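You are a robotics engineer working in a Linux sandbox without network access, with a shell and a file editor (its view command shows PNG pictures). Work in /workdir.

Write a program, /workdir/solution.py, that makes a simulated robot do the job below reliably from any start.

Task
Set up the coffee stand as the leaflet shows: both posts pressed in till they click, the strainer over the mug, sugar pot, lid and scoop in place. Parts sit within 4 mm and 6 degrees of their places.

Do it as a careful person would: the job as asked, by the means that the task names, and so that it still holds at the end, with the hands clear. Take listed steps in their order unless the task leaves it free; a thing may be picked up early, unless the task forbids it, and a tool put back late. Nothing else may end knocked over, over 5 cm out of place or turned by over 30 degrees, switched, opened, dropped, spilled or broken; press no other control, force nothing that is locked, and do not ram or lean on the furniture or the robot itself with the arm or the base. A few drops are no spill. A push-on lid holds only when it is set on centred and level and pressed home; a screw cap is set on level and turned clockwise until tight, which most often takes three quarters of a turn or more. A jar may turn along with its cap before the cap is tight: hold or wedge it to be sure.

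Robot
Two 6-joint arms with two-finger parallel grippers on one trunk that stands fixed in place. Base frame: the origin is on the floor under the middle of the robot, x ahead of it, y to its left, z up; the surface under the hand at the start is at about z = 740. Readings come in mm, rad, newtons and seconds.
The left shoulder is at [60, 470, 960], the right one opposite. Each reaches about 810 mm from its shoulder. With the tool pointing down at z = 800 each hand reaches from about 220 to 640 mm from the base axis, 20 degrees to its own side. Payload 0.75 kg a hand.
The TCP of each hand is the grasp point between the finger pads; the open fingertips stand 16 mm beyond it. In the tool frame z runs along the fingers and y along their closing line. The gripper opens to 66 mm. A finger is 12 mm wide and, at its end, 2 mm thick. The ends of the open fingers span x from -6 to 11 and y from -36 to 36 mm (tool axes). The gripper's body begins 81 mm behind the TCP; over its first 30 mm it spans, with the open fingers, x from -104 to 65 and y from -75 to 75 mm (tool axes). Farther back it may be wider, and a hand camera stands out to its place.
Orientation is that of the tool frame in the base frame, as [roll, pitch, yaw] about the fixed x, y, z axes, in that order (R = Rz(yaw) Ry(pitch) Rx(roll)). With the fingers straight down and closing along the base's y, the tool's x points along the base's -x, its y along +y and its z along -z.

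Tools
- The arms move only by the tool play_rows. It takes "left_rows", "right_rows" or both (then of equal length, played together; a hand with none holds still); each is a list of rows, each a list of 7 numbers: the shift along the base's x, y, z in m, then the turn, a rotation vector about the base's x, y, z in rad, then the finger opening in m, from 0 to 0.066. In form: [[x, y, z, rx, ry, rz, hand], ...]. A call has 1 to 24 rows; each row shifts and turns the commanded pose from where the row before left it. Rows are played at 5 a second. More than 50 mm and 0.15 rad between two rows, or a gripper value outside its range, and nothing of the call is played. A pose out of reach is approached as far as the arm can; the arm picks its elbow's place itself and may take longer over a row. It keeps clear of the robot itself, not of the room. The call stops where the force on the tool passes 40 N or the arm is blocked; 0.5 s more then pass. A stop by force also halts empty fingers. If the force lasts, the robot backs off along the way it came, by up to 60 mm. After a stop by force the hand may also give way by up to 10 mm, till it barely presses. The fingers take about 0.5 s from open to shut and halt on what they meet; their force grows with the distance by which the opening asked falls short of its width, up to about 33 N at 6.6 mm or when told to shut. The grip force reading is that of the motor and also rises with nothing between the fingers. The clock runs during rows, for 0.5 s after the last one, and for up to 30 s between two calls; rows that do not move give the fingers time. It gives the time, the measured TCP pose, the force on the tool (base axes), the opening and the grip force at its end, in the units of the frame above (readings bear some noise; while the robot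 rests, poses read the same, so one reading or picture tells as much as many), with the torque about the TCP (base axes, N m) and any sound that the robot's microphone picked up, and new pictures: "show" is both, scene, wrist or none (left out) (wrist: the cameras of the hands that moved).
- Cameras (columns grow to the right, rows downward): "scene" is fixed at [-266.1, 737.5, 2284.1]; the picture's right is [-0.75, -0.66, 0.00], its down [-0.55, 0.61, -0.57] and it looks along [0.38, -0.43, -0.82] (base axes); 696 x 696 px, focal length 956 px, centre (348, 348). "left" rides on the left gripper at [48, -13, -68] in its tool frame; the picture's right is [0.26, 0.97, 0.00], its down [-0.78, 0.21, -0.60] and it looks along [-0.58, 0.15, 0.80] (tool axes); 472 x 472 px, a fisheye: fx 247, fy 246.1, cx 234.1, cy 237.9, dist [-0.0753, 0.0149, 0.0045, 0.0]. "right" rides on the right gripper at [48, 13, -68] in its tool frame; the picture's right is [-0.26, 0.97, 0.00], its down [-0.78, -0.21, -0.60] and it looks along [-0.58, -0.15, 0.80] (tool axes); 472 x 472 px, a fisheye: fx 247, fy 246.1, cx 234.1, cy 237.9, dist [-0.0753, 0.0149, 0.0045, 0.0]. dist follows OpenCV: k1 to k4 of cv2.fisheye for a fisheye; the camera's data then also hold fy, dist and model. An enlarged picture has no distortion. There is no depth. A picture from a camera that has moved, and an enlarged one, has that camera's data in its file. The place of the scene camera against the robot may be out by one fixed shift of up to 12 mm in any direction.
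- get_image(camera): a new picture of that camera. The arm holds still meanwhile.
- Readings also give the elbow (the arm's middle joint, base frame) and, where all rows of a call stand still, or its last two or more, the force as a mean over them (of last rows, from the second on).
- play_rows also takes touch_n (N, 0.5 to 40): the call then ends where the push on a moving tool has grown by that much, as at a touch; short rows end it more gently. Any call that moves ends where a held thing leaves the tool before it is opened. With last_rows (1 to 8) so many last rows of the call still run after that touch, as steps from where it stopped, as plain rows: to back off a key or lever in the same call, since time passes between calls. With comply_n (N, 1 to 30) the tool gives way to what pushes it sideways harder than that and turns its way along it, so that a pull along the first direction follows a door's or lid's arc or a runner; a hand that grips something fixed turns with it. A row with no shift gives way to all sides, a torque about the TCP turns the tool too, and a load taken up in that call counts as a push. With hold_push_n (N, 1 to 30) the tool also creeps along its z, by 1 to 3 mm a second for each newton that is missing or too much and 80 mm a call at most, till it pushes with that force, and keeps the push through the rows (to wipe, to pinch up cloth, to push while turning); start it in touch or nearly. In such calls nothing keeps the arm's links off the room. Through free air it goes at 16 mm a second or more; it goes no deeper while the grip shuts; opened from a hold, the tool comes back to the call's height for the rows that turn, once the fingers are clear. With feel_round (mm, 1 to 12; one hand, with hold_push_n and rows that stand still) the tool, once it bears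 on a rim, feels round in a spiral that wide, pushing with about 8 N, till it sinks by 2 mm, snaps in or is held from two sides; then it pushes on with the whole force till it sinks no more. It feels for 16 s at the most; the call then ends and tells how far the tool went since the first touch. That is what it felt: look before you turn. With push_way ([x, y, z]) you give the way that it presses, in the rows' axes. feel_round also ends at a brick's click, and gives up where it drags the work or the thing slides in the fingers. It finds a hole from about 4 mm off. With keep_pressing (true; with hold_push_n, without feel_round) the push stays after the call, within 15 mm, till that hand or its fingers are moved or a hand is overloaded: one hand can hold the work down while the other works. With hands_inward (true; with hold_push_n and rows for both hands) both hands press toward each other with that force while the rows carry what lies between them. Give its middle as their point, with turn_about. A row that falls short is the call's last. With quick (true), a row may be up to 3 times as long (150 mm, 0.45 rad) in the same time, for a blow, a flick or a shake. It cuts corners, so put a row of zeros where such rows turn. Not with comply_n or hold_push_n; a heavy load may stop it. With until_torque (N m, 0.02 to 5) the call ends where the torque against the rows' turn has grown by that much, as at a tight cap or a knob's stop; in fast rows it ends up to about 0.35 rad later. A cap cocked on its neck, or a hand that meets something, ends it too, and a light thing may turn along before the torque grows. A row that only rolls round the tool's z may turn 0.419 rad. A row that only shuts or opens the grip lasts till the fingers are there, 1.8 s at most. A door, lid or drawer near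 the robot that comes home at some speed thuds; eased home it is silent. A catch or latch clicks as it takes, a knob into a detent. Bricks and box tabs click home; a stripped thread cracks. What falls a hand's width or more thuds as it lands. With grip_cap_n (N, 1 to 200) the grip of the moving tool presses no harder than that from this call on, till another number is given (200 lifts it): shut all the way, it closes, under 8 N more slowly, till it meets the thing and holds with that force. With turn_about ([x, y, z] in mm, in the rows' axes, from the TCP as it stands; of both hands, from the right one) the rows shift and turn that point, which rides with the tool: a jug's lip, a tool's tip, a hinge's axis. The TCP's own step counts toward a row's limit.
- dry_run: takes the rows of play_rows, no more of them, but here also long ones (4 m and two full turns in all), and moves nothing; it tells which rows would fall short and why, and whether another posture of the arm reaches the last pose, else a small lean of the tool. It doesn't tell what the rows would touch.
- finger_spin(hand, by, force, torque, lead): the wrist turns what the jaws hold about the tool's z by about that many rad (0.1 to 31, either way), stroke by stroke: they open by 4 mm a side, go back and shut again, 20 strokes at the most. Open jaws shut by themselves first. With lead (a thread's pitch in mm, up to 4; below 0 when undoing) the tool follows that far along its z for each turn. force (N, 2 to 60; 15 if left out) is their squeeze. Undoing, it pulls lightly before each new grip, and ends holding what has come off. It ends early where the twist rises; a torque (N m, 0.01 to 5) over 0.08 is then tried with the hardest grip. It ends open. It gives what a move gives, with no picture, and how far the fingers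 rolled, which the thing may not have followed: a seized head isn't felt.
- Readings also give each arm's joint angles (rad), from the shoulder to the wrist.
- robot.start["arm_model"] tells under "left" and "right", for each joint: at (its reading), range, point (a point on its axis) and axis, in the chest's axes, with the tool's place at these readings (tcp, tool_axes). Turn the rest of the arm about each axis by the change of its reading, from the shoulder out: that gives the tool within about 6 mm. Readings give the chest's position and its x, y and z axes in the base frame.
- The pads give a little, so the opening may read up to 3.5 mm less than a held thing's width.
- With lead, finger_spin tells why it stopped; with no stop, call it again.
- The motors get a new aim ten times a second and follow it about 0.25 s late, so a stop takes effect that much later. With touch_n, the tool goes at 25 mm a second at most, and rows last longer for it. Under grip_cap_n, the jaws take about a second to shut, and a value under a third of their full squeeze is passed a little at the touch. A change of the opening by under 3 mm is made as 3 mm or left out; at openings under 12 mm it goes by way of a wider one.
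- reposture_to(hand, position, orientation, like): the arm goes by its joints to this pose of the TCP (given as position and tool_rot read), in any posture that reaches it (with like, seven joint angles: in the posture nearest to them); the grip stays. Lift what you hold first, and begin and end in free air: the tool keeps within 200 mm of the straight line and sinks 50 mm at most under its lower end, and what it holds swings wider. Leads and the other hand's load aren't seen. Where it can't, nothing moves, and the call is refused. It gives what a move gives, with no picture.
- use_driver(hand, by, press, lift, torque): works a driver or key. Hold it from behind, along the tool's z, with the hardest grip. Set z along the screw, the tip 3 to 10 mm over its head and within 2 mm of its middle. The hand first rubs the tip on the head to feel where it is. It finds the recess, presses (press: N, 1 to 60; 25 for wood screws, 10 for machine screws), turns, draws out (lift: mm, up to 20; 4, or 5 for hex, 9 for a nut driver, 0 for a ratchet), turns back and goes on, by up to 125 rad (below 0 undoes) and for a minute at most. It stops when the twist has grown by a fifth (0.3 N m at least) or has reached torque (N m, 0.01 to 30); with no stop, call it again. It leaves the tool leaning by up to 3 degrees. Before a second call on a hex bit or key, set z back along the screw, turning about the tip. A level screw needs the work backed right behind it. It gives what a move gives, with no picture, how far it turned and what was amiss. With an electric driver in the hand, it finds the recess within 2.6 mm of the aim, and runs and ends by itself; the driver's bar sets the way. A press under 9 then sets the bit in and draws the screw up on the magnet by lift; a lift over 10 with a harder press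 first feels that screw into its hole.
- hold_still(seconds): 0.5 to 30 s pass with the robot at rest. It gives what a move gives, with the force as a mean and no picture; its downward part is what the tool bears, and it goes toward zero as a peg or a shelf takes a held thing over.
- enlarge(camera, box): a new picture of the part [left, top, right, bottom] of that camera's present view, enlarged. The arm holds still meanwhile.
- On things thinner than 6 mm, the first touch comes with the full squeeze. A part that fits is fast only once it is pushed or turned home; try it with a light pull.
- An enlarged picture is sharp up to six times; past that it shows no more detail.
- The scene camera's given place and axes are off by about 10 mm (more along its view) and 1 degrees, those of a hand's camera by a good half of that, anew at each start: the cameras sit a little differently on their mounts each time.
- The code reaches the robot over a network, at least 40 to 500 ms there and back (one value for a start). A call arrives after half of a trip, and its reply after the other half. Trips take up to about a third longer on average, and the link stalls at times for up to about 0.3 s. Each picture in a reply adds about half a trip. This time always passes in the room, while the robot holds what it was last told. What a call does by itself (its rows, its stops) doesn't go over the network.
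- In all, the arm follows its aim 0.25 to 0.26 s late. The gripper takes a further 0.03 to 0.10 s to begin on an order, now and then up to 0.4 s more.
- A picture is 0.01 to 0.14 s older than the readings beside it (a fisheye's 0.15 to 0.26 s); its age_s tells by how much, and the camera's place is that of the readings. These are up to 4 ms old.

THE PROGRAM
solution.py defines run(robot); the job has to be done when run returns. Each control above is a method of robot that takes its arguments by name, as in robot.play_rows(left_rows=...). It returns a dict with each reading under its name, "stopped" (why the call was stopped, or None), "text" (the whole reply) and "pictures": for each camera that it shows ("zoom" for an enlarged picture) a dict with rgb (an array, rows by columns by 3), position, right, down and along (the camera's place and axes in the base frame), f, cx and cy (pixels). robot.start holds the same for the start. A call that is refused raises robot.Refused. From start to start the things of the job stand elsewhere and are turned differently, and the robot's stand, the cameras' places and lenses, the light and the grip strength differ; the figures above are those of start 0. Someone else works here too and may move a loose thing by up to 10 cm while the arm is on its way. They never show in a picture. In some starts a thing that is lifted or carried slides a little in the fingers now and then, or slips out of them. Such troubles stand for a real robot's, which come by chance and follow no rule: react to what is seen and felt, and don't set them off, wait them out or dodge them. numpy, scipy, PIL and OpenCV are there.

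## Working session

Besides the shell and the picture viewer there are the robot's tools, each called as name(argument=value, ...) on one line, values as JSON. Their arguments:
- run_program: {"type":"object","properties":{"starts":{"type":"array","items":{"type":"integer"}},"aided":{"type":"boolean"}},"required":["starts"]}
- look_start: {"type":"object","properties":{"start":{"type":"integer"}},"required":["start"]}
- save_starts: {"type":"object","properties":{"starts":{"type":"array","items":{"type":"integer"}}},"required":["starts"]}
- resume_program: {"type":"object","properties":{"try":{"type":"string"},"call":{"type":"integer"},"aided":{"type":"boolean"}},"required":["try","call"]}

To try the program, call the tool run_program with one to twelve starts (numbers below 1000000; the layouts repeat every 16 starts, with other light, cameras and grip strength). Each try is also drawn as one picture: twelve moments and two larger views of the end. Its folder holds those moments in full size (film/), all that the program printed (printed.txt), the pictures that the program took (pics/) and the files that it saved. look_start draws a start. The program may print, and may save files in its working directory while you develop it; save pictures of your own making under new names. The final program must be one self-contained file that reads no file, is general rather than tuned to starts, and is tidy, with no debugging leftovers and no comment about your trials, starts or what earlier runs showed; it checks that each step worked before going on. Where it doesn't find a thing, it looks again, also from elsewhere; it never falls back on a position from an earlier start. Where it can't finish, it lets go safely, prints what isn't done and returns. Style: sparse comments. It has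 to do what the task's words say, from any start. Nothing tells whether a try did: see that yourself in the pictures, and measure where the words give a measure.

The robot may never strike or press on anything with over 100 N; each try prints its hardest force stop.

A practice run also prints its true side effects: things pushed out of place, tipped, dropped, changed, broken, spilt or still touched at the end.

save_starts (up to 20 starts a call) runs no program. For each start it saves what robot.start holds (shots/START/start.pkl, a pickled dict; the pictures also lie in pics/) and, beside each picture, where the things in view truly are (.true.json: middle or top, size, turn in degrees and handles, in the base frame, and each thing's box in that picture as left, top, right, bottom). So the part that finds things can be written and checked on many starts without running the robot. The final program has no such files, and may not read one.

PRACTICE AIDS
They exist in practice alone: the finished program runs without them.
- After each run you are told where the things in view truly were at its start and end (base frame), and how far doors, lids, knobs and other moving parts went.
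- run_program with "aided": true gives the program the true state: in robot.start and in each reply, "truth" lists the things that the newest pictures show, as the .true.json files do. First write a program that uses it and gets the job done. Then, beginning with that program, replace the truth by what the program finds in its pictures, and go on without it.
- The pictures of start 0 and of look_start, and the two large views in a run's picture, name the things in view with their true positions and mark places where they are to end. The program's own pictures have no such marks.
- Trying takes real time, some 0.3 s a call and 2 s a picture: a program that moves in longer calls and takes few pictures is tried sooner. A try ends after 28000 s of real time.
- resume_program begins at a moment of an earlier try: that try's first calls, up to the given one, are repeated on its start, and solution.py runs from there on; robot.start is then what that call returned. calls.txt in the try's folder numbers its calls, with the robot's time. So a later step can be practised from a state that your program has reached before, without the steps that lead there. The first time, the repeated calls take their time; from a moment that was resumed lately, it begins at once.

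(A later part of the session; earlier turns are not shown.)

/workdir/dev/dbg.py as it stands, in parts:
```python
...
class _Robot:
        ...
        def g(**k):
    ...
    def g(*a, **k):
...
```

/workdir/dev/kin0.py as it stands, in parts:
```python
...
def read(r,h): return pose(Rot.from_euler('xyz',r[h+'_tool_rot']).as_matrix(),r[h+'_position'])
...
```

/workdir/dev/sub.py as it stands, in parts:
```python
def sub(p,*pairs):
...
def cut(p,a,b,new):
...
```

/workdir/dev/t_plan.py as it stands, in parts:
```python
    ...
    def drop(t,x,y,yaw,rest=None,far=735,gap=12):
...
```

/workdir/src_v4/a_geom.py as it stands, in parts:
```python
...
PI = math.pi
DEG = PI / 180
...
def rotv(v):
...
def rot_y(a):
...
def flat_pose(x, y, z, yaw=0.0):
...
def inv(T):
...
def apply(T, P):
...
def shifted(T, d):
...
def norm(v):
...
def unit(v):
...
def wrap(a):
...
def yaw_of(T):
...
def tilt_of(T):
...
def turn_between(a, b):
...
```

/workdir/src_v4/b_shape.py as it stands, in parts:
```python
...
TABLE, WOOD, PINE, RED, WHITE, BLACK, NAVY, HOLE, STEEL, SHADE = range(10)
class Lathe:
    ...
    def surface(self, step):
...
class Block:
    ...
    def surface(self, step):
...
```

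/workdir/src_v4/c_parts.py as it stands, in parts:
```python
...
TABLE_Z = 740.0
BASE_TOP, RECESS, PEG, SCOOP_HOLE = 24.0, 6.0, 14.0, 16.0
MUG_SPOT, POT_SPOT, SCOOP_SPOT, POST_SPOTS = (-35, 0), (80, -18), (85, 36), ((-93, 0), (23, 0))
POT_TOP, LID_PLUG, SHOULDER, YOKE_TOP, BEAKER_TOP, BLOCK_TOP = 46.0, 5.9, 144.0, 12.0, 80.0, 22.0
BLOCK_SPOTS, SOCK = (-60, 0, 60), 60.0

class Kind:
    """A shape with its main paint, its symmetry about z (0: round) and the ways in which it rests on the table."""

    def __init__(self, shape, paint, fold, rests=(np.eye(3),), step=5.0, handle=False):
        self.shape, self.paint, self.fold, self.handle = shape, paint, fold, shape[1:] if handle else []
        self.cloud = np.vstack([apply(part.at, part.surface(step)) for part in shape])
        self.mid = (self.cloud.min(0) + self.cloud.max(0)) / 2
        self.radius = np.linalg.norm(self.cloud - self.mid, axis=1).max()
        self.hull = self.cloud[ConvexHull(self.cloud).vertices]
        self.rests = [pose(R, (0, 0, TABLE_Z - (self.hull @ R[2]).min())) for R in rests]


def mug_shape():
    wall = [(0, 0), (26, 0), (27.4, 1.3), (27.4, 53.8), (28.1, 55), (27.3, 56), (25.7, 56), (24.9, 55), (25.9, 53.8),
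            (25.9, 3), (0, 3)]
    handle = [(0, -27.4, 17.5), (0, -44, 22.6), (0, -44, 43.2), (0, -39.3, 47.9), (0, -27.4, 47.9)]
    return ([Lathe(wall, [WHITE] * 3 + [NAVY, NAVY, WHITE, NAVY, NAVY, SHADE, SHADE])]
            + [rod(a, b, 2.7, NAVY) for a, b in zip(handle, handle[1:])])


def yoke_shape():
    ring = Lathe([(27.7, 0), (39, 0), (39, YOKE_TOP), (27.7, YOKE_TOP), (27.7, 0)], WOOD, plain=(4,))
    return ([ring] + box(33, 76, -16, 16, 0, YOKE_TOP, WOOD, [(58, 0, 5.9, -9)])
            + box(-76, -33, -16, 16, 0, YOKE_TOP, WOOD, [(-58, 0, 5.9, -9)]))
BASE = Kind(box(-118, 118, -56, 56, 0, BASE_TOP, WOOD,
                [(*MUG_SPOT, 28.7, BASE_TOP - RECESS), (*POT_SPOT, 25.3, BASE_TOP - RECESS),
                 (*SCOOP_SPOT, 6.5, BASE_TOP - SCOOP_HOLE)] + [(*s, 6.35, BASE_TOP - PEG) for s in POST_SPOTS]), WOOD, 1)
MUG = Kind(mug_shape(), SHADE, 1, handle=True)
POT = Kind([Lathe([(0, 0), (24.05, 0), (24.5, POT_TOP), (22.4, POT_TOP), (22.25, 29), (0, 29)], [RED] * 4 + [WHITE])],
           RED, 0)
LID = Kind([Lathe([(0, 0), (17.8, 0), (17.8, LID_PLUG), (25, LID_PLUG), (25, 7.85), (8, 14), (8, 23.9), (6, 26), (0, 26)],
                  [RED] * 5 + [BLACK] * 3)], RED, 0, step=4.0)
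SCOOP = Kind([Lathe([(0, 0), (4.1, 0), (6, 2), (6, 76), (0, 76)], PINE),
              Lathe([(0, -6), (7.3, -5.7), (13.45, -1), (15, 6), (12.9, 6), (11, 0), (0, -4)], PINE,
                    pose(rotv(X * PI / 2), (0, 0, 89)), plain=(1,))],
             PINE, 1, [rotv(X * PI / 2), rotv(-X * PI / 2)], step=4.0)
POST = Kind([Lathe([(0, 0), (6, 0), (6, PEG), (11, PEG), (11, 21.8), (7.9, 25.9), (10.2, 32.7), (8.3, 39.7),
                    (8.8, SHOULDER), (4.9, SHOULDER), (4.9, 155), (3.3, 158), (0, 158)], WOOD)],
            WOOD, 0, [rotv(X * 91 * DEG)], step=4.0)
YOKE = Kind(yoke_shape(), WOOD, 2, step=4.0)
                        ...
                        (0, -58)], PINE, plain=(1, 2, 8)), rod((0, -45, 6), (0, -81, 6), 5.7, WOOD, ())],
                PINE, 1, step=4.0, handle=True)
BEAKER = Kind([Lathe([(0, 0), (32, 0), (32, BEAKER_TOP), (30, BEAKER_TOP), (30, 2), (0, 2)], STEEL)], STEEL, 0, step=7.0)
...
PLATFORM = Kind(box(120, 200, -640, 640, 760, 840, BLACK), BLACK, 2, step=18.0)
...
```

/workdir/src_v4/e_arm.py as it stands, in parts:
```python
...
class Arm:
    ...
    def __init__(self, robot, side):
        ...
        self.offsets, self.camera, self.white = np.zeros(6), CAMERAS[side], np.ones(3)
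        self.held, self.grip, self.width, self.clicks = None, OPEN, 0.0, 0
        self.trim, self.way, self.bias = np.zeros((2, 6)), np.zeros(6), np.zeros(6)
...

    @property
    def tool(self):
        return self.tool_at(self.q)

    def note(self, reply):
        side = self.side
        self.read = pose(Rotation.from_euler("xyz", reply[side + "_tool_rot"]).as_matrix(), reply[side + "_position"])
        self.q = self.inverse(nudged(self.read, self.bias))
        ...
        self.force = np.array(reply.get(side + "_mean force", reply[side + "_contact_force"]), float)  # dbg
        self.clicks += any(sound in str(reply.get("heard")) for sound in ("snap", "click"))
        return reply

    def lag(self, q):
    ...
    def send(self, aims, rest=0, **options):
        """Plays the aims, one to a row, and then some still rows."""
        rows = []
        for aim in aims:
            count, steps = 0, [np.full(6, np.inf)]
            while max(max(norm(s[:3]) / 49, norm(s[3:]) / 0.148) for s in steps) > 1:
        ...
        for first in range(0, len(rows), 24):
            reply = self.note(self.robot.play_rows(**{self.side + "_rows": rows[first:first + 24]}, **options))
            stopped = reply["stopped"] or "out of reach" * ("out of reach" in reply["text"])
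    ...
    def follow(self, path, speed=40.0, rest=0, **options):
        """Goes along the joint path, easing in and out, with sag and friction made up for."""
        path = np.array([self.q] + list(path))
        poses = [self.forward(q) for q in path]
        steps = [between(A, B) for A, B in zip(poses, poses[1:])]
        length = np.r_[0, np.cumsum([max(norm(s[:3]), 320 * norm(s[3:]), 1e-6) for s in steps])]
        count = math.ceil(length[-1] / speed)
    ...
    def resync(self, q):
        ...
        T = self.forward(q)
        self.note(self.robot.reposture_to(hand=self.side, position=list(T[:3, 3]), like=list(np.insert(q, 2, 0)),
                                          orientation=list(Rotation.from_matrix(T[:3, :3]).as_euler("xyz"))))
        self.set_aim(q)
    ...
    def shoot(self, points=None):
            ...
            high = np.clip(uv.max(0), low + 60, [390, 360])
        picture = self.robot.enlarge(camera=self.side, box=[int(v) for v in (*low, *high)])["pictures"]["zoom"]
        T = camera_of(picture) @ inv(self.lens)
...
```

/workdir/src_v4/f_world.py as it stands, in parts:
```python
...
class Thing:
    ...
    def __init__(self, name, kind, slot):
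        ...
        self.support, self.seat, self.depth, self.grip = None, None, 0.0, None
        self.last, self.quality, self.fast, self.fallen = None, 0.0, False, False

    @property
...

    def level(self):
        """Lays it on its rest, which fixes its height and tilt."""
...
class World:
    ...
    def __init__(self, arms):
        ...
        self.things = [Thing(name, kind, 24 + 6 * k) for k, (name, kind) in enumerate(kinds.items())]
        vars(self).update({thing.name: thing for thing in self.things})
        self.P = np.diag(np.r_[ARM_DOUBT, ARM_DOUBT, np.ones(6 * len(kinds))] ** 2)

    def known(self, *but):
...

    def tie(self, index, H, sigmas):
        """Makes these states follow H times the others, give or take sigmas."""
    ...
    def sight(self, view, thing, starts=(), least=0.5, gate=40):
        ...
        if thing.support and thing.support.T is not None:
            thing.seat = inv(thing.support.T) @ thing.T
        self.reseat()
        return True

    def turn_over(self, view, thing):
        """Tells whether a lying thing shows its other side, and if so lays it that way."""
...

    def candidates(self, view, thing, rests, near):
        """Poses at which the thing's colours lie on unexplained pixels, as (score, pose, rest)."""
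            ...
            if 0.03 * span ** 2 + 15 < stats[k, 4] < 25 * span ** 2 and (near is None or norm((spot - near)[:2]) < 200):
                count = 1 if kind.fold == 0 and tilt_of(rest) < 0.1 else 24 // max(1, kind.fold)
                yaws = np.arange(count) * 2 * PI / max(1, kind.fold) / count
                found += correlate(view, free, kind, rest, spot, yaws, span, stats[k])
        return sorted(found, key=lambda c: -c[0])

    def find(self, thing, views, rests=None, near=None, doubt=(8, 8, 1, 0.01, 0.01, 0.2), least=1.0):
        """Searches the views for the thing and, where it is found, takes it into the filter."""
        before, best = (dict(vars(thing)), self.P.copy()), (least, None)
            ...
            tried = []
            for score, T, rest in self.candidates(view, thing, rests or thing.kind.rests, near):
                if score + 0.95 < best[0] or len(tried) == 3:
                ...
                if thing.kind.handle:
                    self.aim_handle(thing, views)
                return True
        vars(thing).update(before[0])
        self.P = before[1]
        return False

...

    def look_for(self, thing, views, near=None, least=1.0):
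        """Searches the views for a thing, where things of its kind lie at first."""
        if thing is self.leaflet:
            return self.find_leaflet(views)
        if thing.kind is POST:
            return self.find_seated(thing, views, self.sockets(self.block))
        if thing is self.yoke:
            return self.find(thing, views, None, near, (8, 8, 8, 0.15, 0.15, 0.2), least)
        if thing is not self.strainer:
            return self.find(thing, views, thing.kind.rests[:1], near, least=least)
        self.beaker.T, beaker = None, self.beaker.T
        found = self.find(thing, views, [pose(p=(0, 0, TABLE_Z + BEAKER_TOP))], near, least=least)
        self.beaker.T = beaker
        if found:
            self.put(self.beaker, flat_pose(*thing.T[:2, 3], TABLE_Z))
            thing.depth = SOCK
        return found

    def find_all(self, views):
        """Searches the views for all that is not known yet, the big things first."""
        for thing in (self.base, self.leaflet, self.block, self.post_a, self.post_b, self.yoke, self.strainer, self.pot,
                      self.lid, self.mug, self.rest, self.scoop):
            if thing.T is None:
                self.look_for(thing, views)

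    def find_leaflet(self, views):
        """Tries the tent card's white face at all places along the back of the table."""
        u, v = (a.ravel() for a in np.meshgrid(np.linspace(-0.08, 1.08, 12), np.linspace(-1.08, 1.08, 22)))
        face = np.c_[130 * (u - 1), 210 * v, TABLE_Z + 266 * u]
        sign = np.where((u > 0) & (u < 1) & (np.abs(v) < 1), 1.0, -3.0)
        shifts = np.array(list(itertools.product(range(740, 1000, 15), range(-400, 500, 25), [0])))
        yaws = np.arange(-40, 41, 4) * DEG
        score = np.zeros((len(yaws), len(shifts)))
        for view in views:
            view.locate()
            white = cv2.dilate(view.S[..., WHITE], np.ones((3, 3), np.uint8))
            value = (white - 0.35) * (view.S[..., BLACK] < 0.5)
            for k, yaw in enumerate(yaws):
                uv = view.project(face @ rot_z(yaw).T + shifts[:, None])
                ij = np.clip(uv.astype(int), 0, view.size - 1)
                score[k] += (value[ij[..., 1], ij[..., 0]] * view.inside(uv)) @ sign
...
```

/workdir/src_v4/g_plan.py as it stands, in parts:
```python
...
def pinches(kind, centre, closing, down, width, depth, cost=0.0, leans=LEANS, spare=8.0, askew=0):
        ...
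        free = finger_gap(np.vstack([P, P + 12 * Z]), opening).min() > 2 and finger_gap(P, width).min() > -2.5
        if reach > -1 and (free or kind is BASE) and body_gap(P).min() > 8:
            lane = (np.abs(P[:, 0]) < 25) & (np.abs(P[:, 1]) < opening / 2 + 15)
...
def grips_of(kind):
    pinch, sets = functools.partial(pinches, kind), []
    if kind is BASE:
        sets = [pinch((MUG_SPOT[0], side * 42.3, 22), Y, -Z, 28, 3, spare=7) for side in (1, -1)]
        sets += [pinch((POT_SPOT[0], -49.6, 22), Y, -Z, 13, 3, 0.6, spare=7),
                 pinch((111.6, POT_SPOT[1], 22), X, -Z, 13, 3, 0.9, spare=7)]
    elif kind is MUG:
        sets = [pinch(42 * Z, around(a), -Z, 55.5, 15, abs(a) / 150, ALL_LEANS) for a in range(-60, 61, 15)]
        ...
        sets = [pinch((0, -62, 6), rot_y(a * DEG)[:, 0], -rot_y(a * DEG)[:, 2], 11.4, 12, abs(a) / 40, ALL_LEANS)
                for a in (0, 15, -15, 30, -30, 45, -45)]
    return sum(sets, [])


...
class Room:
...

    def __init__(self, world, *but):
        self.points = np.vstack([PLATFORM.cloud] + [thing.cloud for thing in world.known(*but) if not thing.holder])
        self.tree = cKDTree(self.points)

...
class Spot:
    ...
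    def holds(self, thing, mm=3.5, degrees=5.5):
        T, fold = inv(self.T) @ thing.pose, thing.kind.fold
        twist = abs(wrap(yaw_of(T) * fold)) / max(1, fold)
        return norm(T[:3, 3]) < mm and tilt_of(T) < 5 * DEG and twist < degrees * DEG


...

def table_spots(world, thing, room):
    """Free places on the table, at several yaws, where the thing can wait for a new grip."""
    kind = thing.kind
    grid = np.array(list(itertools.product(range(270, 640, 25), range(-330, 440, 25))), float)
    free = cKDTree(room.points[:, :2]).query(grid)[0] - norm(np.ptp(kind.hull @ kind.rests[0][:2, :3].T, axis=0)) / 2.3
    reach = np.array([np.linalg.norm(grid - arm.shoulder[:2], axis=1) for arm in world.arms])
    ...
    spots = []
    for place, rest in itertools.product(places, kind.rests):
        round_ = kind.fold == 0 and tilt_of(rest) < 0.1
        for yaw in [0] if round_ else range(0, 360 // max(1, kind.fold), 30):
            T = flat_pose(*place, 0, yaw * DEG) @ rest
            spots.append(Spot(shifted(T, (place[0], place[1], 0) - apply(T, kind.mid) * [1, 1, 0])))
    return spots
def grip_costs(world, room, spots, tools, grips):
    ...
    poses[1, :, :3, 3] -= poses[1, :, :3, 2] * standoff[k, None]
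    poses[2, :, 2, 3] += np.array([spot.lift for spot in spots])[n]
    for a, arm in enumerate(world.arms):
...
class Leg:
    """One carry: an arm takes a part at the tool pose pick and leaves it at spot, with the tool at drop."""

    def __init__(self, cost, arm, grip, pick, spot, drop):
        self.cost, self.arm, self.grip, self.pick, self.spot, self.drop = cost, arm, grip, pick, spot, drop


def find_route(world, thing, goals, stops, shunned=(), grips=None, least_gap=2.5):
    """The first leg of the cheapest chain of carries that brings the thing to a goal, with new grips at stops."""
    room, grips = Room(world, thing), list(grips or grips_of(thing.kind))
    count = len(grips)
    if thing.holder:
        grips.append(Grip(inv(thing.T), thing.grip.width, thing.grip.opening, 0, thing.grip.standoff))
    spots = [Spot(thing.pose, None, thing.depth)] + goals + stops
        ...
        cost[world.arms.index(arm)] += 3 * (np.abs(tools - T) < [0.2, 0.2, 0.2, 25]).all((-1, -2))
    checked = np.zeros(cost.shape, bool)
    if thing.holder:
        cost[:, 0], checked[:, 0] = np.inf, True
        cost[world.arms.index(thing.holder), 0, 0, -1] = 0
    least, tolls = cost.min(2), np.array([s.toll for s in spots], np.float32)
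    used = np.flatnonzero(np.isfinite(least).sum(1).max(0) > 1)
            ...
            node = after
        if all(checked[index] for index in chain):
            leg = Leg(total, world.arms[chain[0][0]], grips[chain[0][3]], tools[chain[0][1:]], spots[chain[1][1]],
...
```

View /workdir/runs/013_start3/film.png

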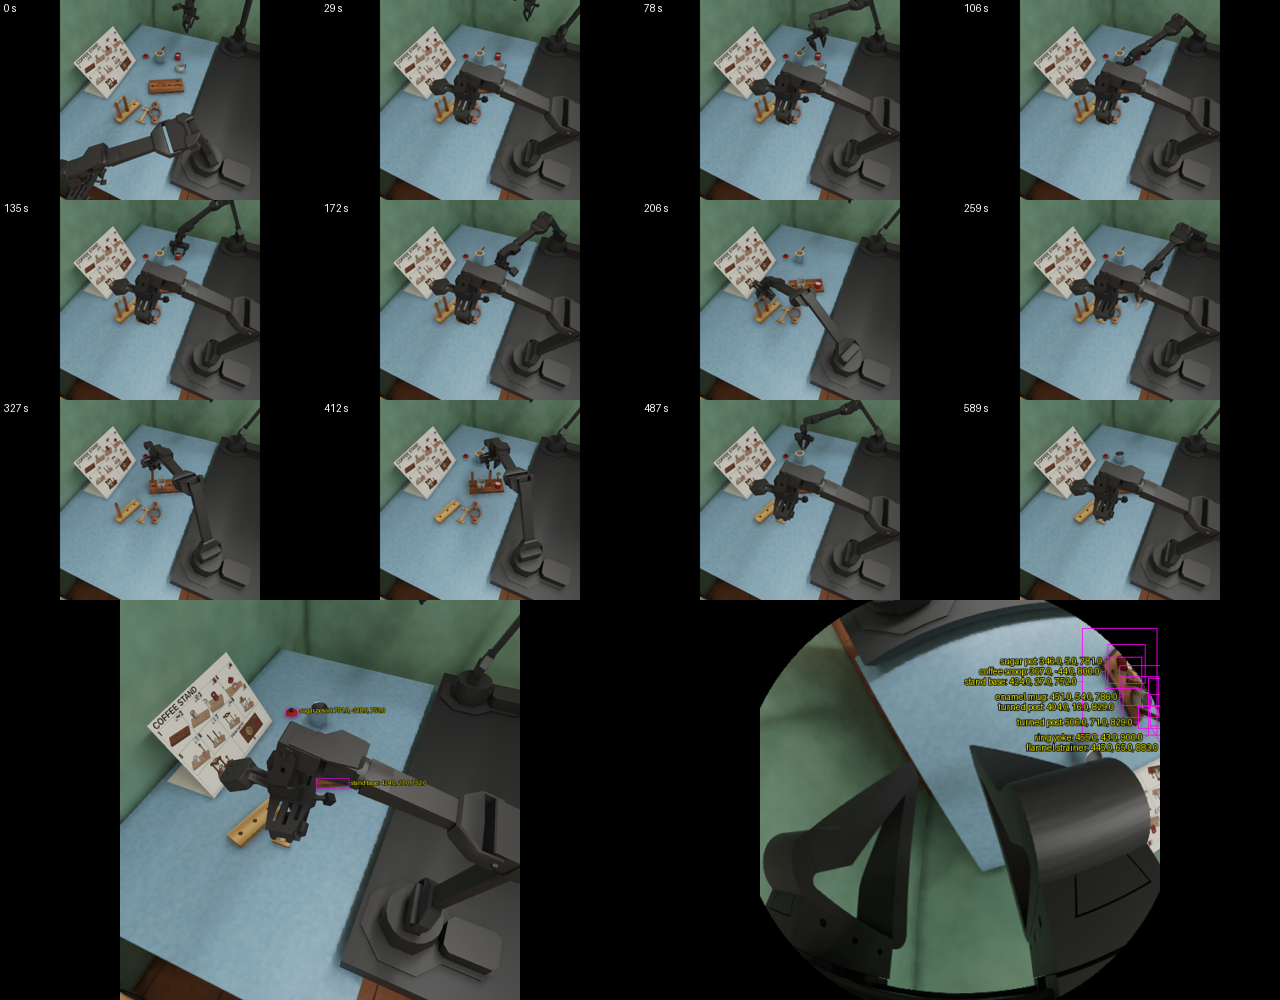

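```bash
cd /workdir && grep -l "left the tool" runs/*/log.txt runs/*/printed.txt 2>/dev/null; for f in $(grep -l "left the tool" runs/*/log.txt); do grep -B6 "left the tool" $f | grep -E "PLAN|STOP" | cut -c1-260; done; ls runs | tr '\n' ' '; grep -h "lies elsewhere\|not where it was" runs/01[0-3]*/log.txt | cut -c1-100; cat > /tmp/rests.py <<'E'
exec(open('/workdir/dev/lib.py').read())
n=6000; k=np.arange(n)+.5; z=1-2*k/n; a=k*2.399963; U=np.c_[np.sqrt(1-z*z)*np.cos(a),np.sqrt(1-z*z)*np.sin(a),z]
from scipy.optimize import minimize
for name in 'MUG POT LID SCOOP POST YOKE STRAINER'.split():
    K=globals()[name]; com=K.cloud.mean(0); H=np.vstack([apply(p.at,p.surface(1.0)) for p in K.shape]); H=H[ConvexHull(H).vertices]
    h=((com-H)@U.T).max(0); tr=cKDTree(U); nb=tr.query_ball_point(U,.25); mins=[i for i in range(n) if h[i]<=h[nb[i]].min()+1e-9]
    out=[]
    for i in mins:
        r=minimize(lambda u:((com-H)@unit(u)).max(),U[i],method='Nelder-Mead',options=dict(xatol=1e-4,fatol=1e-4)); u=unit(r.x)
        if K.fold==0: u=np.array([0,np.hypot(*u[:2]),u[2]])
        if all(norm(u-v)>.1 for v,_ in out): out.append((u,r.fun))
    print(name,com,[(np.round(u,3).tolist(),round(f,1)) for u,f in out])
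E
OMP_NUM_THREADS=1 python3 /tmp/rests.py
```

```text
runs/011_start9/log.txt
runs/012_start27/log.txt
 861.0 #424 STOP play_rows stopped in row 5 (right hand): the held thing left the tool; the commanded pose is now the measured one
 144.2 #74 PLAN pot right cost3.1 w2.5 gc0.0 lean20>19 to None[369.9  45.  740. ] [0.2s]
 147.5 #75 STOP play_rows stopped in row 5 (right hand): the held thing left the tool; the commanded pose is now the measured one
002_start6 003_start1 004_start15 004_start4 004_start9 005_start4 005_start9 006_start25 006_start9 007_start0 007_start10 007_start11 007_start12 007_start13 007_start15 007_start2 007_start3 007_start5 007_start6 007_start7 007_start8 008_start0 008_start1 008_start2 008_start3 008_start4 008_start5 008_start6 008_start7 009_start10 009_start11 009_start12 009_start13 009_start14 009_start15 009_start8 009_start9 010_start0 011_start1 011_start14 011_start15 011_start9 012_start16 012_start26 012_start27 012_start31 013_start1 013_start2 013_start3 013_start4  130.7 #70 the pot lies elsewhere
 494.5 #269 the post_a lies elsewhere
  77.8 #32 the mug lies elsewhere
 863.7 #428 the post_a lies elsewhere
1233.2 #592 the post_b lies elsewhere
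 147.5 #75 SETBACK the pot is not where it was
 324.0 #167 SETBACK the lid is not where it was
MUG [-0.   -3.45 27.02] [([-0.0, 0.0, 1.0], np.float64(27.0)), ([-0.823, 0.568, 0.013], np.float64(25.8)), ([0.823, 0.568, 0.013], np.float64(25.8)), ([0.0, 0.0, -1.0], np.float64(29.0))]
POT [-0.    0.   24.39] [([0.0, 0.0, 1.0], np.float64(24.4)), ([0.0, 1.0, 0.01], np.float64(24.3)), ([0.0, 0.0, -1.0], np.float64(21.6))]
LID [-0.   -0.    8.26] [([0.0, 0.0, 1.0], np.float64(8.3)), ([0.0, 0.69, -0.723], np.float64(17.0)), ([0.0, 0.0, -1.0], np.float64(17.7))]
SCOOP [-0.   -0.31 59.87] [([0.0, 1.0, -0.0], np.float64(5.7)), ([-0.041, -0.999, 0.0], np.float64(6.3))]
POST [-0.   -0.   72.41] [([0.0, 1.0, -0.018], np.float64(10.1))]
YOKE [0.19 0.23 6.16] [([-0.0, -0.0, 1.0], np.float64(6.2)), ([-0.311, -0.95, 0.0], np.float64(38.7)), ([-0.311, 0.95, 0.0], np.float64(39.2)), ([0.0, -0.0, -1.0], np.float64(5.8))]
STRAINER [ -0.    -5.47 -13.73] [([-0.012, -0.897, 0.441], np.float64(29.4)), ([0.829, 0.343, 0.441], np.float64(22.6)), ([-0.829, 0.343, 0.441], np.float64(22.6)), ([-0.014, -0.115, -0.993], np.float64(20.7))]
```

```bash
cd /workdir && python3 dev/log.py 011_start9 790 900 0 | cut -c1-200; echo; python3 dev/log.py 012_start27 115 345 0 | cut -c1-200; grep -H "lies elsewhere\|not where it was" runs/01[0-3]*/log.txt | cut -c1-100; tail -5 runs/011_start9/calls.txt; cat runs/011_start9/printed.txt | head
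```

```text
 796.9 #390 grip 0 -> 16.3 f[-0.5 0.8 3.4] 
 799.5 #392 PLAN post_a left cost0.4 w17.2 gc0.0 lean35>35 to base[512.1 -20.2 749.9] 
 827.6 #408 entry 8.8 [-5.8 7.9 0.2] 
 829.8 #409 down 3.2 [1.3 -1.2 6.2] 
 831.8 #410 TEXT heard: snap 
 831.8 #410 press 12 2.0 [3 -2.5 18.2] None False 
 833.8 #411 press 20 1.1 [0 1 23.9] None False 
 835.8 #412 press 28 -7.0 [7.9 -8 23.4] None False 
 837.7 #413 press 35 -27.1 [6.4 -5.7 22.3] None False 
 837.7 #413 orque: [-0.2, -0.24, -0.05] | left_opening: 16.7 | left_gripper_force: 32.7 | left_joint angles: [0.855, 0.881, 0.0, 1.009, -0.016, 0.735, -0.042] | left_elbow: [236.9, 266.9, 11
 839.7 #415 seen [-13.2 13.6 -27.5 0.1 -0.1 2.9] 
 842.4 #416 grip 33.2 -> 33.7 f[-0.9 0.8 2] 
 846.2 #418 PLAN post_a right cost0.4 w17.2 gc0.0 lean28>28 to base[510.4 -18.7 750.1] [0.1s] 
 861.0 #424 STOP play_rows stopped in row 5 (right hand): the held thing left the tool; the commanded pose is now the measured one 
 861.0 #424 TEXT heard: thud 
 861.0 #424 the right arm stopped: stopped in row 5 (right hand): the held thing left the tool; the commanded pose is now the measured one 
 861.0 #424 PLAN post_a right cost0.4 w17.2 gc0.0 lean27>28 to base[507.5 -21.4 750] [0.1s] 
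 863.7 #428 find post_a True 1.03 [0.8s] 
 863.7 #428 the post_a lies elsewhere 
 863.7 #428 PLAN post_a none [0.1s] 
 863.7 #428 ===== post_a False 
 863.7 #428 PLAN post_b left cost0.0 w17.2 gc0.0 lean10>10 to base[396.2 12.7 750] [0.1s] 
 875.9 #432 find post_a False 1.03 [0.2s] 
 895.5 #443 grip 0 -> 16.7 f[0.9 -0.7 3.3] 
 898.1 #445 PLAN post_b left cost0.0 w17.2 gc0.0 lean10>10 to base[396 13 750.1] [0.1s] 

 139.6 #71 at [-1.5 -0.3 -1.2] [-8.3 -4.4 2.1] 
 141.8 #72 grip 0 -> 4.2 f[-8.4 -4.7 1.6] 
 144.2 #74 PLAN pot right cost3.1 w2.5 gc0.0 lean20>19 to None[369.9 45 740] [0.2s] 
 147.5 #75 STOP play_rows stopped in row 5 (right hand): the held thing left the tool; the commanded pose is now the measured one 
 147.5 #75 SETBACK the pot is not where it was 
 149.1 #76 grip 16.5 -> 16.1 f[-3.8 -2.6 -1.4] 
 156.0 #79 find pot True 1.70 [0.1s] 
 156.0 #79 PLAN pot right cost3.2 w49 gc0.0 lean10>10 to None[294.9 -5 740] [0.2s] 
 192.6 #98 at [0.1 0.6 2.2] [-2.5 -1.8 1.6] 
 194.6 #99 grip 0 -> 46.9 f[0.2 -0.5 3.6] 
 197.1 #101 PLAN pot right cost3.0 w49 gc0.0 lean7>9 to None[294.9 -5 740] [0.2s] 
 225.3 #113 grip 65.0 -> 64.9 f[-0.9 -2.3 3.8] 
 228.4 #115 PLAN pot left cost0.0 w49 gc0.0 lean0>0 to base[398.2 223.6 758.2] [0.1s] 
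 262.0 #131 at [1.1 -0.3 0.7] [-1.9 4.3 1.9] 
 263.9 #132 grip 0 -> 46.2 f[-1.6 4.3 2.8] 
 266.4 #134 PLAN pot left cost0.0 w49 gc0.0 lean1>0 to base[397.7 223.2 758.1] [0.1s] 
 285.3 #145 entry -5.3 [-1.3 -0] [-4.2 3.7 1.1] 
 287.4 #146 down -0.2 [5.3 -3.6 -3.3] 
 288.6 #148 seen [-0.6 -0.3 -0.4 -0.6 -0.4 139.3] 
 290.9 #149 grip 65.0 -> 65.1 f[0.1 0.6 -1.3] 
 294.0 #151 ===== pot 
 294.0 #151 PLAN lid right cost3.2 w15.8 gc0.0 lean20>20 to None[370 45 740] [0.2s] 
 319.4 #165 find lid False 1.68 
 321.7 #166 grip 29.8 -> 29.7 f[-8.6 -1.1 6.8] 
 324.0 #167 SETBACK the lid is not where it was 
 327.6 #169 find lid True 1.74 [0.2s] 
 327.6 #169 PLAN lid right cost3.2 w15.8 gc0.0 lean20>20 to None[370 45 740] [0.2s] 
runs/011_start14/log.txt: 130.7 #70 the pot lies elsewhere
runs/011_start15/log.txt: 494.5 #269 the post_a lies elsewhere
runs/011_start9/log.txt:  77.8 #32 the mug lies elsewhere
runs/011_start9/log.txt: 863.7 #428 the post_a lies elsewhere
runs/011_start9/log.txt:1233.2 #592 the post_b lies elsewhere
runs/012_start27/log.txt: 147.5 #75 SETBACK the pot is not where it was
runs/012_start27/log.txt: 324.0 #167 SETBACK the lid is not where it was
811 1590.8 s play_rows
812 1593.6 s play_rows
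813 1593.9 s enlarge
814 1598.2 s play_rows
815 1599.2 s reposture_to
142 mug True; 226 pot True; 353 lid False; 774 scoop False; 864 post_a False; 1233 post_b False; 1594 yoke False; 1594 strainer False; 
```

```bash
cd /workdir && cat dev/sub.py; grep -h "heard" runs/01[1-3]*/log.txt | sed 's/.*heard/heard/' | cut -c1-80 | sort | uniq -c; grep -n "Room(" src/*.py dev/t_*.py | cut -c1-140; cat dev/plans.sh
```

```text
def sub(p,*pairs):
    p='/workdir/'+p; s=open(p).read()
    for a,b in zip(pairs[::2],pairs[1::2]):
        assert s.count(a)==1,(p,a,s.count(a))
        s=s.replace(a,b)
    open(p,'w').write(s)
def cut(p,a,b,new):
    p='/workdir/'+p; s=open(p).read(); assert s.count(a)==1,(a,s.count(a)); i=s.index(a); j=s.index(b,i+1) if b else len(s)
    open(p,'w').write(s[:i]+new+s[j:])
     22 heard: snap
      1 heard: thud
src/g_plan.py:150:    room, held = Room(world), arm.held
src/g_plan.py:290:    room, grips = Room(world, thing), list(grips or grips_of(thing.kind))
src/h_job.py:68:        room = Room(self.world)
src/h_job.py:298:            stops += table_spots(w, thing, Room(w, thing))
dev/t_why.py:3:    room=Room(w,th); grips=grips_of(th.kind); tools=(T@symmetries(th.kind))[None,:,None]@np.array([g.G for g in grips]); cost
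cd /workdir; export OMP_NUM_THREADS=1 OPENBLAS_NUM_THREADS=1
python3 dev/t_plan.py "list($1)[::2]" > /tmp/p0 2>&1 & python3 dev/t_plan.py "list($1)[1::2]" > /tmp/p1 2>&1; wait; sort -n /tmp/p0 /tmp/p1 > /tmp/plans
```

```bash
cd /workdir && cat > /tmp/e.py <<'E'
exec(open('/workdir/dev/sub.py').read())
cut('src/c_parts.py','class Kind:','def mug_shape','''class Kind:
    """A shape with its main paint and its symmetry about z (0: round).

    Its rests on the table, and the further ones in which a fall may leave it, are given by the axis that points up."""

    def __init__(self, shape, paint, fold, rests=(Z,), falls=(), step=5.0, handle=False):
        self.shape, self.paint, self.fold, self.handle = shape, paint, fold, shape[1:] if handle else []
        self.cloud = np.vstack([apply(part.at, part.surface(step)) for part in shape])
        self.mid = (self.cloud.min(0) + self.cloud.max(0)) / 2
        self.radius = np.linalg.norm(self.cloud - self.mid, axis=1).max()
        self.hull = self.cloud[ConvexHull(self.cloud).vertices]
        self.rests, self.falls = ([self.laid(unit(up)) for up in ups] for ups in (rests, falls))

    def laid(self, up):
        return pose(turn_between(up, Z), (0, 0, TABLE_Z - (self.hull @ up).min()))

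    def yaws(self, rest, step):
        """The turns on the table, step degrees apart, that differ from each other."""
        alike = self.fold == 0 and abs(rest[2, 2]) > 0.99
        return np.arange(0, step if alike else 360 // max(1, self.fold), step) * DEG


''')
sub('src/c_parts.py',
'MUG = Kind(mug_shape(), SHADE, 1, handle=True)','MUG = Kind(mug_shape(), SHADE, 1, falls=[(0.82, 0.57, 0.01), (-0.82, 0.57, 0.01), -Z], handle=True)',
'''           RED, 0)
LID''','''           RED, 0, falls=[Y, -Z])
LID''',
'RED, 0, step=4.0)','RED, 0, falls=[(0, 0.69, -0.72)], step=4.0)',
'PINE, 1, [rotv(X * PI / 2), rotv(-X * PI / 2)], step=4.0)','PINE, 1, [Y, -Y], step=4.0)',
'WOOD, 0, [rotv(X * 91 * DEG)], step=4.0)','WOOD, 0, [(0, 1, -0.018)], step=4.0)',
'PINE, 1, step=4.0, handle=True)','PINE, 1, falls=[(0.83, 0.34, 0.44), (-0.83, 0.34, 0.44), (0, -0.11, -0.99)], step=4.0, handle=True)')

sub('src/e_arm.py',
'self.held, self.grip, self.width, self.clicks = None, OPEN, 0.0, 0','self.held, self.grip, self.width = None, OPEN, 0.0',
'''        self.clicks += any(sound in str(reply.get("heard")) for sound in ("snap", "click"))
        return reply
''','''        if self.held and self.held.kind is POST and any(sound in str(reply.get("heard")) for sound in ("snap", "click")):
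            self.held.fast = True
        return reply

    def call(self, tool, **arguments):
        try:
            return getattr(self.robot, tool)(**arguments)
        except self.robot.Refused as refusal:
            raise Setback("the %s arm refused: %s" % (self.side, refusal)) from refusal
''',
'''        rows = []
        for aim in aims:
''','''        if not np.isfinite(aims).all():
            raise Setback("the %s arm cannot reach that far" % self.side)
        rows = []
        for aim in aims:
''',
'self.robot.play_rows(**{self.side + "_rows": rows[first:first + 24]}, **options)','self.call("play_rows", **{self.side + "_rows": rows[first:first + 24]}, **options)',
'''        self.note(self.robot.reposture_to(hand=self.side, position=list(T[:3, 3]), like=list(np.insert(q, 2, 0)),
                                          orientation=list(Rotation.from_matrix(T[:3, :3]).as_euler("xyz"))))''',
'''        self.note(self.call("reposture_to", hand=self.side, position=list(T[:3, 3]), like=list(np.insert(q, 2, 0)),
                            orientation=list(Rotation.from_matrix(T[:3, :3]).as_euler("xyz"))))''',
'self.robot.enlarge(camera=self.side, box=','self.call("enlarge", camera=self.side, box=',
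'''        path = np.array([self.q] + list(path))
''','''        path = np.array([self.q] + list(path))
        if not np.isfinite(path).all():
            raise Setback("the %s arm cannot reach that far" % self.side)
''')

sub('src/f_world.py',
'''        self.last, self.quality, self.fast, self.fallen = None, 0.0, False, False
''','''        self.last, self.goal, self.quality = None, None, 0.0
        self.fast, self.astray, self.tight = False, False, False
''',
'''    def level(self):''','''    @property
    def done(self):
        return bool(self.goal) and self.goal.holds(self, 6 if self.fast else 3.5) and self.fast == self.goal.clicks

    def level(self):''',
'''        vars(self).update({thing.name: thing for thing in self.things})
''','''        vars(self).update({thing.name: thing for thing in self.things})
        self.parts, self.posts = self.things[5:], [self.post_a, self.post_b]
''',
'''    def tie(self, index''','''    def room(self, *but):
        return Room(np.vstack([PLATFORM.cloud] + [thing.cloud for thing in self.known(*but) if not thing.holder]))

    def tie(self, index''',
'''            thing.seat = inv(thing.support.T) @ thing.T
        self.reseat()
''','''            thing.seat = inv(thing.support.T) @ thing.T
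        elif thing.astray and not thing.holder:
            thing.T = shifted(thing.T, max(0.0, TABLE_Z - 1 - thing.cloud[:, 2].min()) * Z)
        self.reseat()
''',
'''                count = 1 if kind.fold == 0 and tilt_of(rest) < 0.1 else 24 // max(1, kind.fold)
                yaws = np.arange(count) * 2 * PI / max(1, kind.fold) / count
                found += correlate(view, free, kind, rest, spot, yaws, span, stats[k])''',
'''                found += correlate(view, free, kind, rest, spot, kind.yaws(rest, 15), span, stats[k])''',
'''"""Searches the views for the thing and, where it is found, takes it into the filter."""''',
'''"""Searches the views for the thing and takes the best find over least into the filter. Gives its score, or 0."""''',
'''    def find(self, thing, views, rests=None, near=None, doubt=(8, 8, 1, 0.01, 0.01, 0.2), least=1.0):''',
'''    def find(self, thing, views, rests, near, least, doubt=(8, 8, 1, 0.01, 0.01, 0.2)):''',
'rests or thing.kind.rests, near):','rests, near):',
'''                    self.aim_handle(thing, views)
                return True
        vars(thing).update(before[0])
        self.P = before[1]
        return False''','''                    self.aim_handle(thing, views)
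                return best[0]
        vars(thing).update(before[0])
        self.P = before[1]
        return 0.0''')
cut('src/f_world.py','    def look_for(','    def find_all(','''    def look_for(self, thing, views, near=None, least=1.0):
        """Searches the views for a thing, as things of its kind lie at first or as a mishap may have left it."""
        if thing is self.leaflet:
            return self.find_leaflet(views)
        if thing.kind is POST and self.find_seated(thing, views, self.sockets(self.block), 0.62 + 0.1 * thing.astray):
            return True
        if thing is self.strainer and self.find_in_beaker(views, near, least):
            return True
        if thing.astray:
            return self.find_astray(thing, views, near, least)
        if thing is self.yoke:
            return self.find(thing, views, thing.kind.rests, near, least, (8, 8, 8, 0.15, 0.15, 0.2))
        return thing.kind not in (POST, STRAINER) and self.find(thing, views, thing.kind.rests[:1], near, least)

    def find_in_beaker(self, views, near, least):
        """The beaker's bare steel hardly shows, so it is found by the strainer that hangs in it."""
        thing, before = self.strainer, (dict(vars(self.strainer)), self.P.copy())
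        self.beaker.T, beaker = None, self.beaker.T
        found = self.find(thing, views, [pose(p=(0, 0, TABLE_Z + BEAKER_TOP))], near, least)
        self.beaker.T = beaker
        if found and thing.astray and beaker is not None and norm((thing.T - beaker)[:2, 3]) > 12:
            vars(thing).update(before[0])
            self.P = before[1]
            return False
        if found:
            self.put(self.beaker, flat_pose(*thing.T[:2, 3], TABLE_Z))
            thing.depth = SOCK
        return found

    def find_astray(self, thing, views, near, least):
        """Tries all ways for a thing to lie on the table and then, where it may, on or against other things."""
        kind = thing.kind
        score = self.find(thing, views, kind.rests, near, least) if kind is not STRAINER else 0.0
        score = self.find(thing, views, kind.falls, near, max(least, score + 0.05), (8, 8, 1.5, 0.08, 0.08, 0.2)) or score
        if score and cKDTree(self.room(thing).points[:, :2]).query(thing.cloud[:, :2])[0].min() > 5:
            return score
        poses = [shifted(rest, up * Z) for rest in kind.rests + kind.falls for up in (6, BASE_TOP)]
        return self.find(thing, views, poses, near, max(least, score - 0.05), (8, 8, 10, 0.2, 0.2, 0.2)) or score

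''')

sub('src/g_plan.py',
'''    def __init__(self, world, *but):
        self.points = np.vstack([PLATFORM.cloud] + [thing.cloud for thing in world.known(*but) if not thing.holder])
        self.tree = cKDTree(self.points)''','''    def __init__(self, points):
        self.points, self.tree = points, cKDTree(points)''',
'room, held = Room(world), arm.held','room, held = world.room(), arm.held',
'''    @property
    def guides(self):
        """The things by''','''    @property
    def exit(self):
        return self.lift * Z

    @property
    def guides(self):
        """The things by''',
'''        T, fold = inv(self.T) @ thing.pose, thing.kind.fold
        twist = abs(wrap(yaw_of(T) * fold)) / max(1, fold)
        return norm(T[:3, 3]) < mm and tilt_of(T) < 5 * DEG and twist < degrees * DEG
''','''        if thing.holder or any(known.T is None for known in (thing, *self.guides)):
            return False
        T, fold = inv(self.T) @ thing.T, thing.kind.fold
        twist = abs(wrap(yaw_of(T) * fold)) / max(1, fold)
        return norm(T[:3, 3]) < mm and tilt_of(T) < 5 * DEG and twist < degrees * DEG
''',
'''def table_spots(world, thing, room):
    """Free places on the table, at several yaws, where the thing can wait for a new grip."""
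    kind = thing.kind
''','''class Stroke(Spot):
    """A place behind a thing for the foot of a held post, which from there draws the thing along by pull."""

    def __init__(self, thing, foot, pull, toll):
        super().__init__(inv(thing.T) @ pose(p=foot), thing, toll=toll)
        self.pull = pull

    @property
    def T(self):
        return pose(p=(*super().T[:2, 3], TABLE_Z + 3.5))

    @property
    def exit(self):
        return self.pull


def strokes(world, thing):
    """Ways to rake a thing to where a hand can take it."""
    room, cloud, grips = world.room(thing), thing.cloud, grips_of(thing.kind)
    ground, centre, pulls = cKDTree(room.points[:, :2]), cloud.mean(0), []
    for way in map(around, range(0, 360, 15)):
        lane = cloud[np.abs((cloud - centre) @ np.cross(Z, way)) < 12]
        foot = centre + way * (((lane - centre) @ way).min() - 17)
        askew = thing.kind in (SCOOP, POST) and abs(way @ thing.T[:3, 2]) > 0.45
        for length in range(15, 130, 15):
            swept = np.vstack([cloud + way * length, foot - 8 * way, foot + way * length])
            if askew or ground.query(swept[:, :2])[0].min() < 12:
                break
            pulls.append((foot, way, length))
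    if not pulls:
        return []
    spots = [Spot(shifted(thing.T, way * length)) for _, way, length in pulls]
    tools = np.array([s.T for s in spots])[:, None, None] @ symmetries(thing.kind)[:, None] @ np.array([g.G for g in grips])
    costs = grip_costs(world, room, spots, tools, grips).min((0, 2, 3))
    return [Stroke(thing, foot, way * (length + 6), max(costs[k - 1:k + 1]) + length / 40)
            for k, (foot, way, length) in enumerate(pulls) if length > 15 and np.isfinite(costs[k - 1:k + 1]).all()]


def table_spots(world, thing, room, rests):
    """Free places on the table, at several yaws, where the thing can wait for a new grip."""
    kind = thing.kind
''',
'norm(np.ptp(kind.hull @ kind.rests[0][:2, :3].T, axis=0)) / 2.3','norm(np.ptp(kind.hull @ rests[0][:2, :3].T, axis=0)) / 2.3',
'''    for place, rest in itertools.product(places, kind.rests):
        round_ = kind.fold == 0 and tilt_of(rest) < 0.1
        for yaw in [0] if round_ else range(0, 360 // max(1, kind.fold), 30):
            T = flat_pose(*place, 0, yaw * DEG) @ rest
''','''    for place, rest in itertools.product(places, rests):
        for yaw in kind.yaws(rest, 30):
            T = flat_pose(*place, 0, yaw) @ rest
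''',
'poses[2, :, 2, 3] += np.array([spot.lift for spot in spots])[n]','poses[2, :, :3, 3] += np.array([spot.exit for spot in spots])[n]',
'''    """One carry: an arm takes a part at the tool pose pick and leaves it at spot, with the tool at drop."""

    def __init__(self, cost, arm, grip, pick, spot, drop):
        self.cost, self.arm, self.grip, self.pick, self.spot, self.drop = cost, arm, grip, pick, spot, drop
''','''    """One carry: an arm takes a part at the tool pose pick and leaves it at spot, with the tool at drop.

    The cost and the stances (arm, joints, opening) are those of the whole route that it begins."""

    def __init__(self, arm, grip, pick, spot, drop, cost, stances):
        self.arm, self.grip, self.pick, self.spot, self.drop = arm, grip, pick, spot, drop
        self.cost, self.stances = cost, stances

    def passes(self, points):
        room = Room(points)
        return all(room.hand_gap(*stance) > 6 for stance in self.stances)
''',
'def find_route(world, thing, goals, stops, shunned=(), grips=None, least_gap=2.5):','def find_route(world, room, thing, goals, stops, shunned, grips=None, least_gap=2.5):',
'room, grips = Room(world, thing), list(grips or grips_of(thing.kind))','grips = list(grips or grips_of(thing.kind))',
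'''    checked = np.zeros(cost.shape, bool)
    if thing.holder:
        cost[:, 0], checked[:, 0] = np.inf, True
        cost[world.arms.index(thing.holder), 0, 0, -1] = 0
''','''    checked = {}
    if thing.holder:
        held = world.arms.index(thing.holder), 0, 0, count
        cost[:, 0] = np.inf
        cost[held], checked[held] = 0, []
''')
cut('src/g_plan.py','        if all(checked[index] for index in chain):',None,'''        if all(index in checked for index in chain):
            start, end = chain[:2]
            leg = Leg(world.arms[start[0]], grips[start[3]], tools[start[1:]], spots[end[1]], tools[end[1:]], total,
                      sum((checked[index] for index in chain), []))
            leg.gap = least_gap  # dbg
            return leg
        for index in set(chain) - set(checked):
            a, n, _, k = index
            arm, T, grip = world.arms[a], tools[index[1:]], grips[k]
            poses = [shifted(T, -T[:3, 2] * grip.standoff * part) for part in (0, 0.5, 1)] + [shifted(T, spots[n].exit)]
            checked[index] = [(arm, q, grip.opening) for q in arm.solve(np.array(poses))]
            gap = min(room.hand_gap(*stance) for stance in checked[index])
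            cost[index] += 0.15 * max(12 - gap, 0) if gap > least_gap else np.inf
            least[a, n, k] = cost[a, n, :, k].min()
    return None
''')
sub('src/g_plan.py','''    if kind is BASE:
        sets = [pinch((MUG_SPOT[0], side * 42.3, 22), Y, -Z, 28, 3, spare=7) for side in (1, -1)]
        sets += [pinch((POT_SPOT[0], -49.6, 22), Y, -Z, 13, 3, 0.6, spare=7),
                 pinch((111.6, POT_SPOT[1], 22), X, -Z, 13, 3, 0.9, spare=7)]
    elif kind is MUG:''','''    if kind is MUG:''','(free or kind is BASE)','free',
'''                for a in (0, 15, -15, 30, -30, 45, -45)]''','''                for a in (0, 15, -15, 30, -30, 45, -45)]
        sets += [pinch((0, -64, 6), rot_y(a * DEG)[:, 0], -rot_y(a * DEG)[:, 2], 11.4, 5, 1 + abs(a) / 40, spare=6)
                 for a in (0, 40, -40, 55, -55, 68, -68, 80, -80, 180)]''')
E
python3 /tmp/e.py
```

```text
(no output)
```

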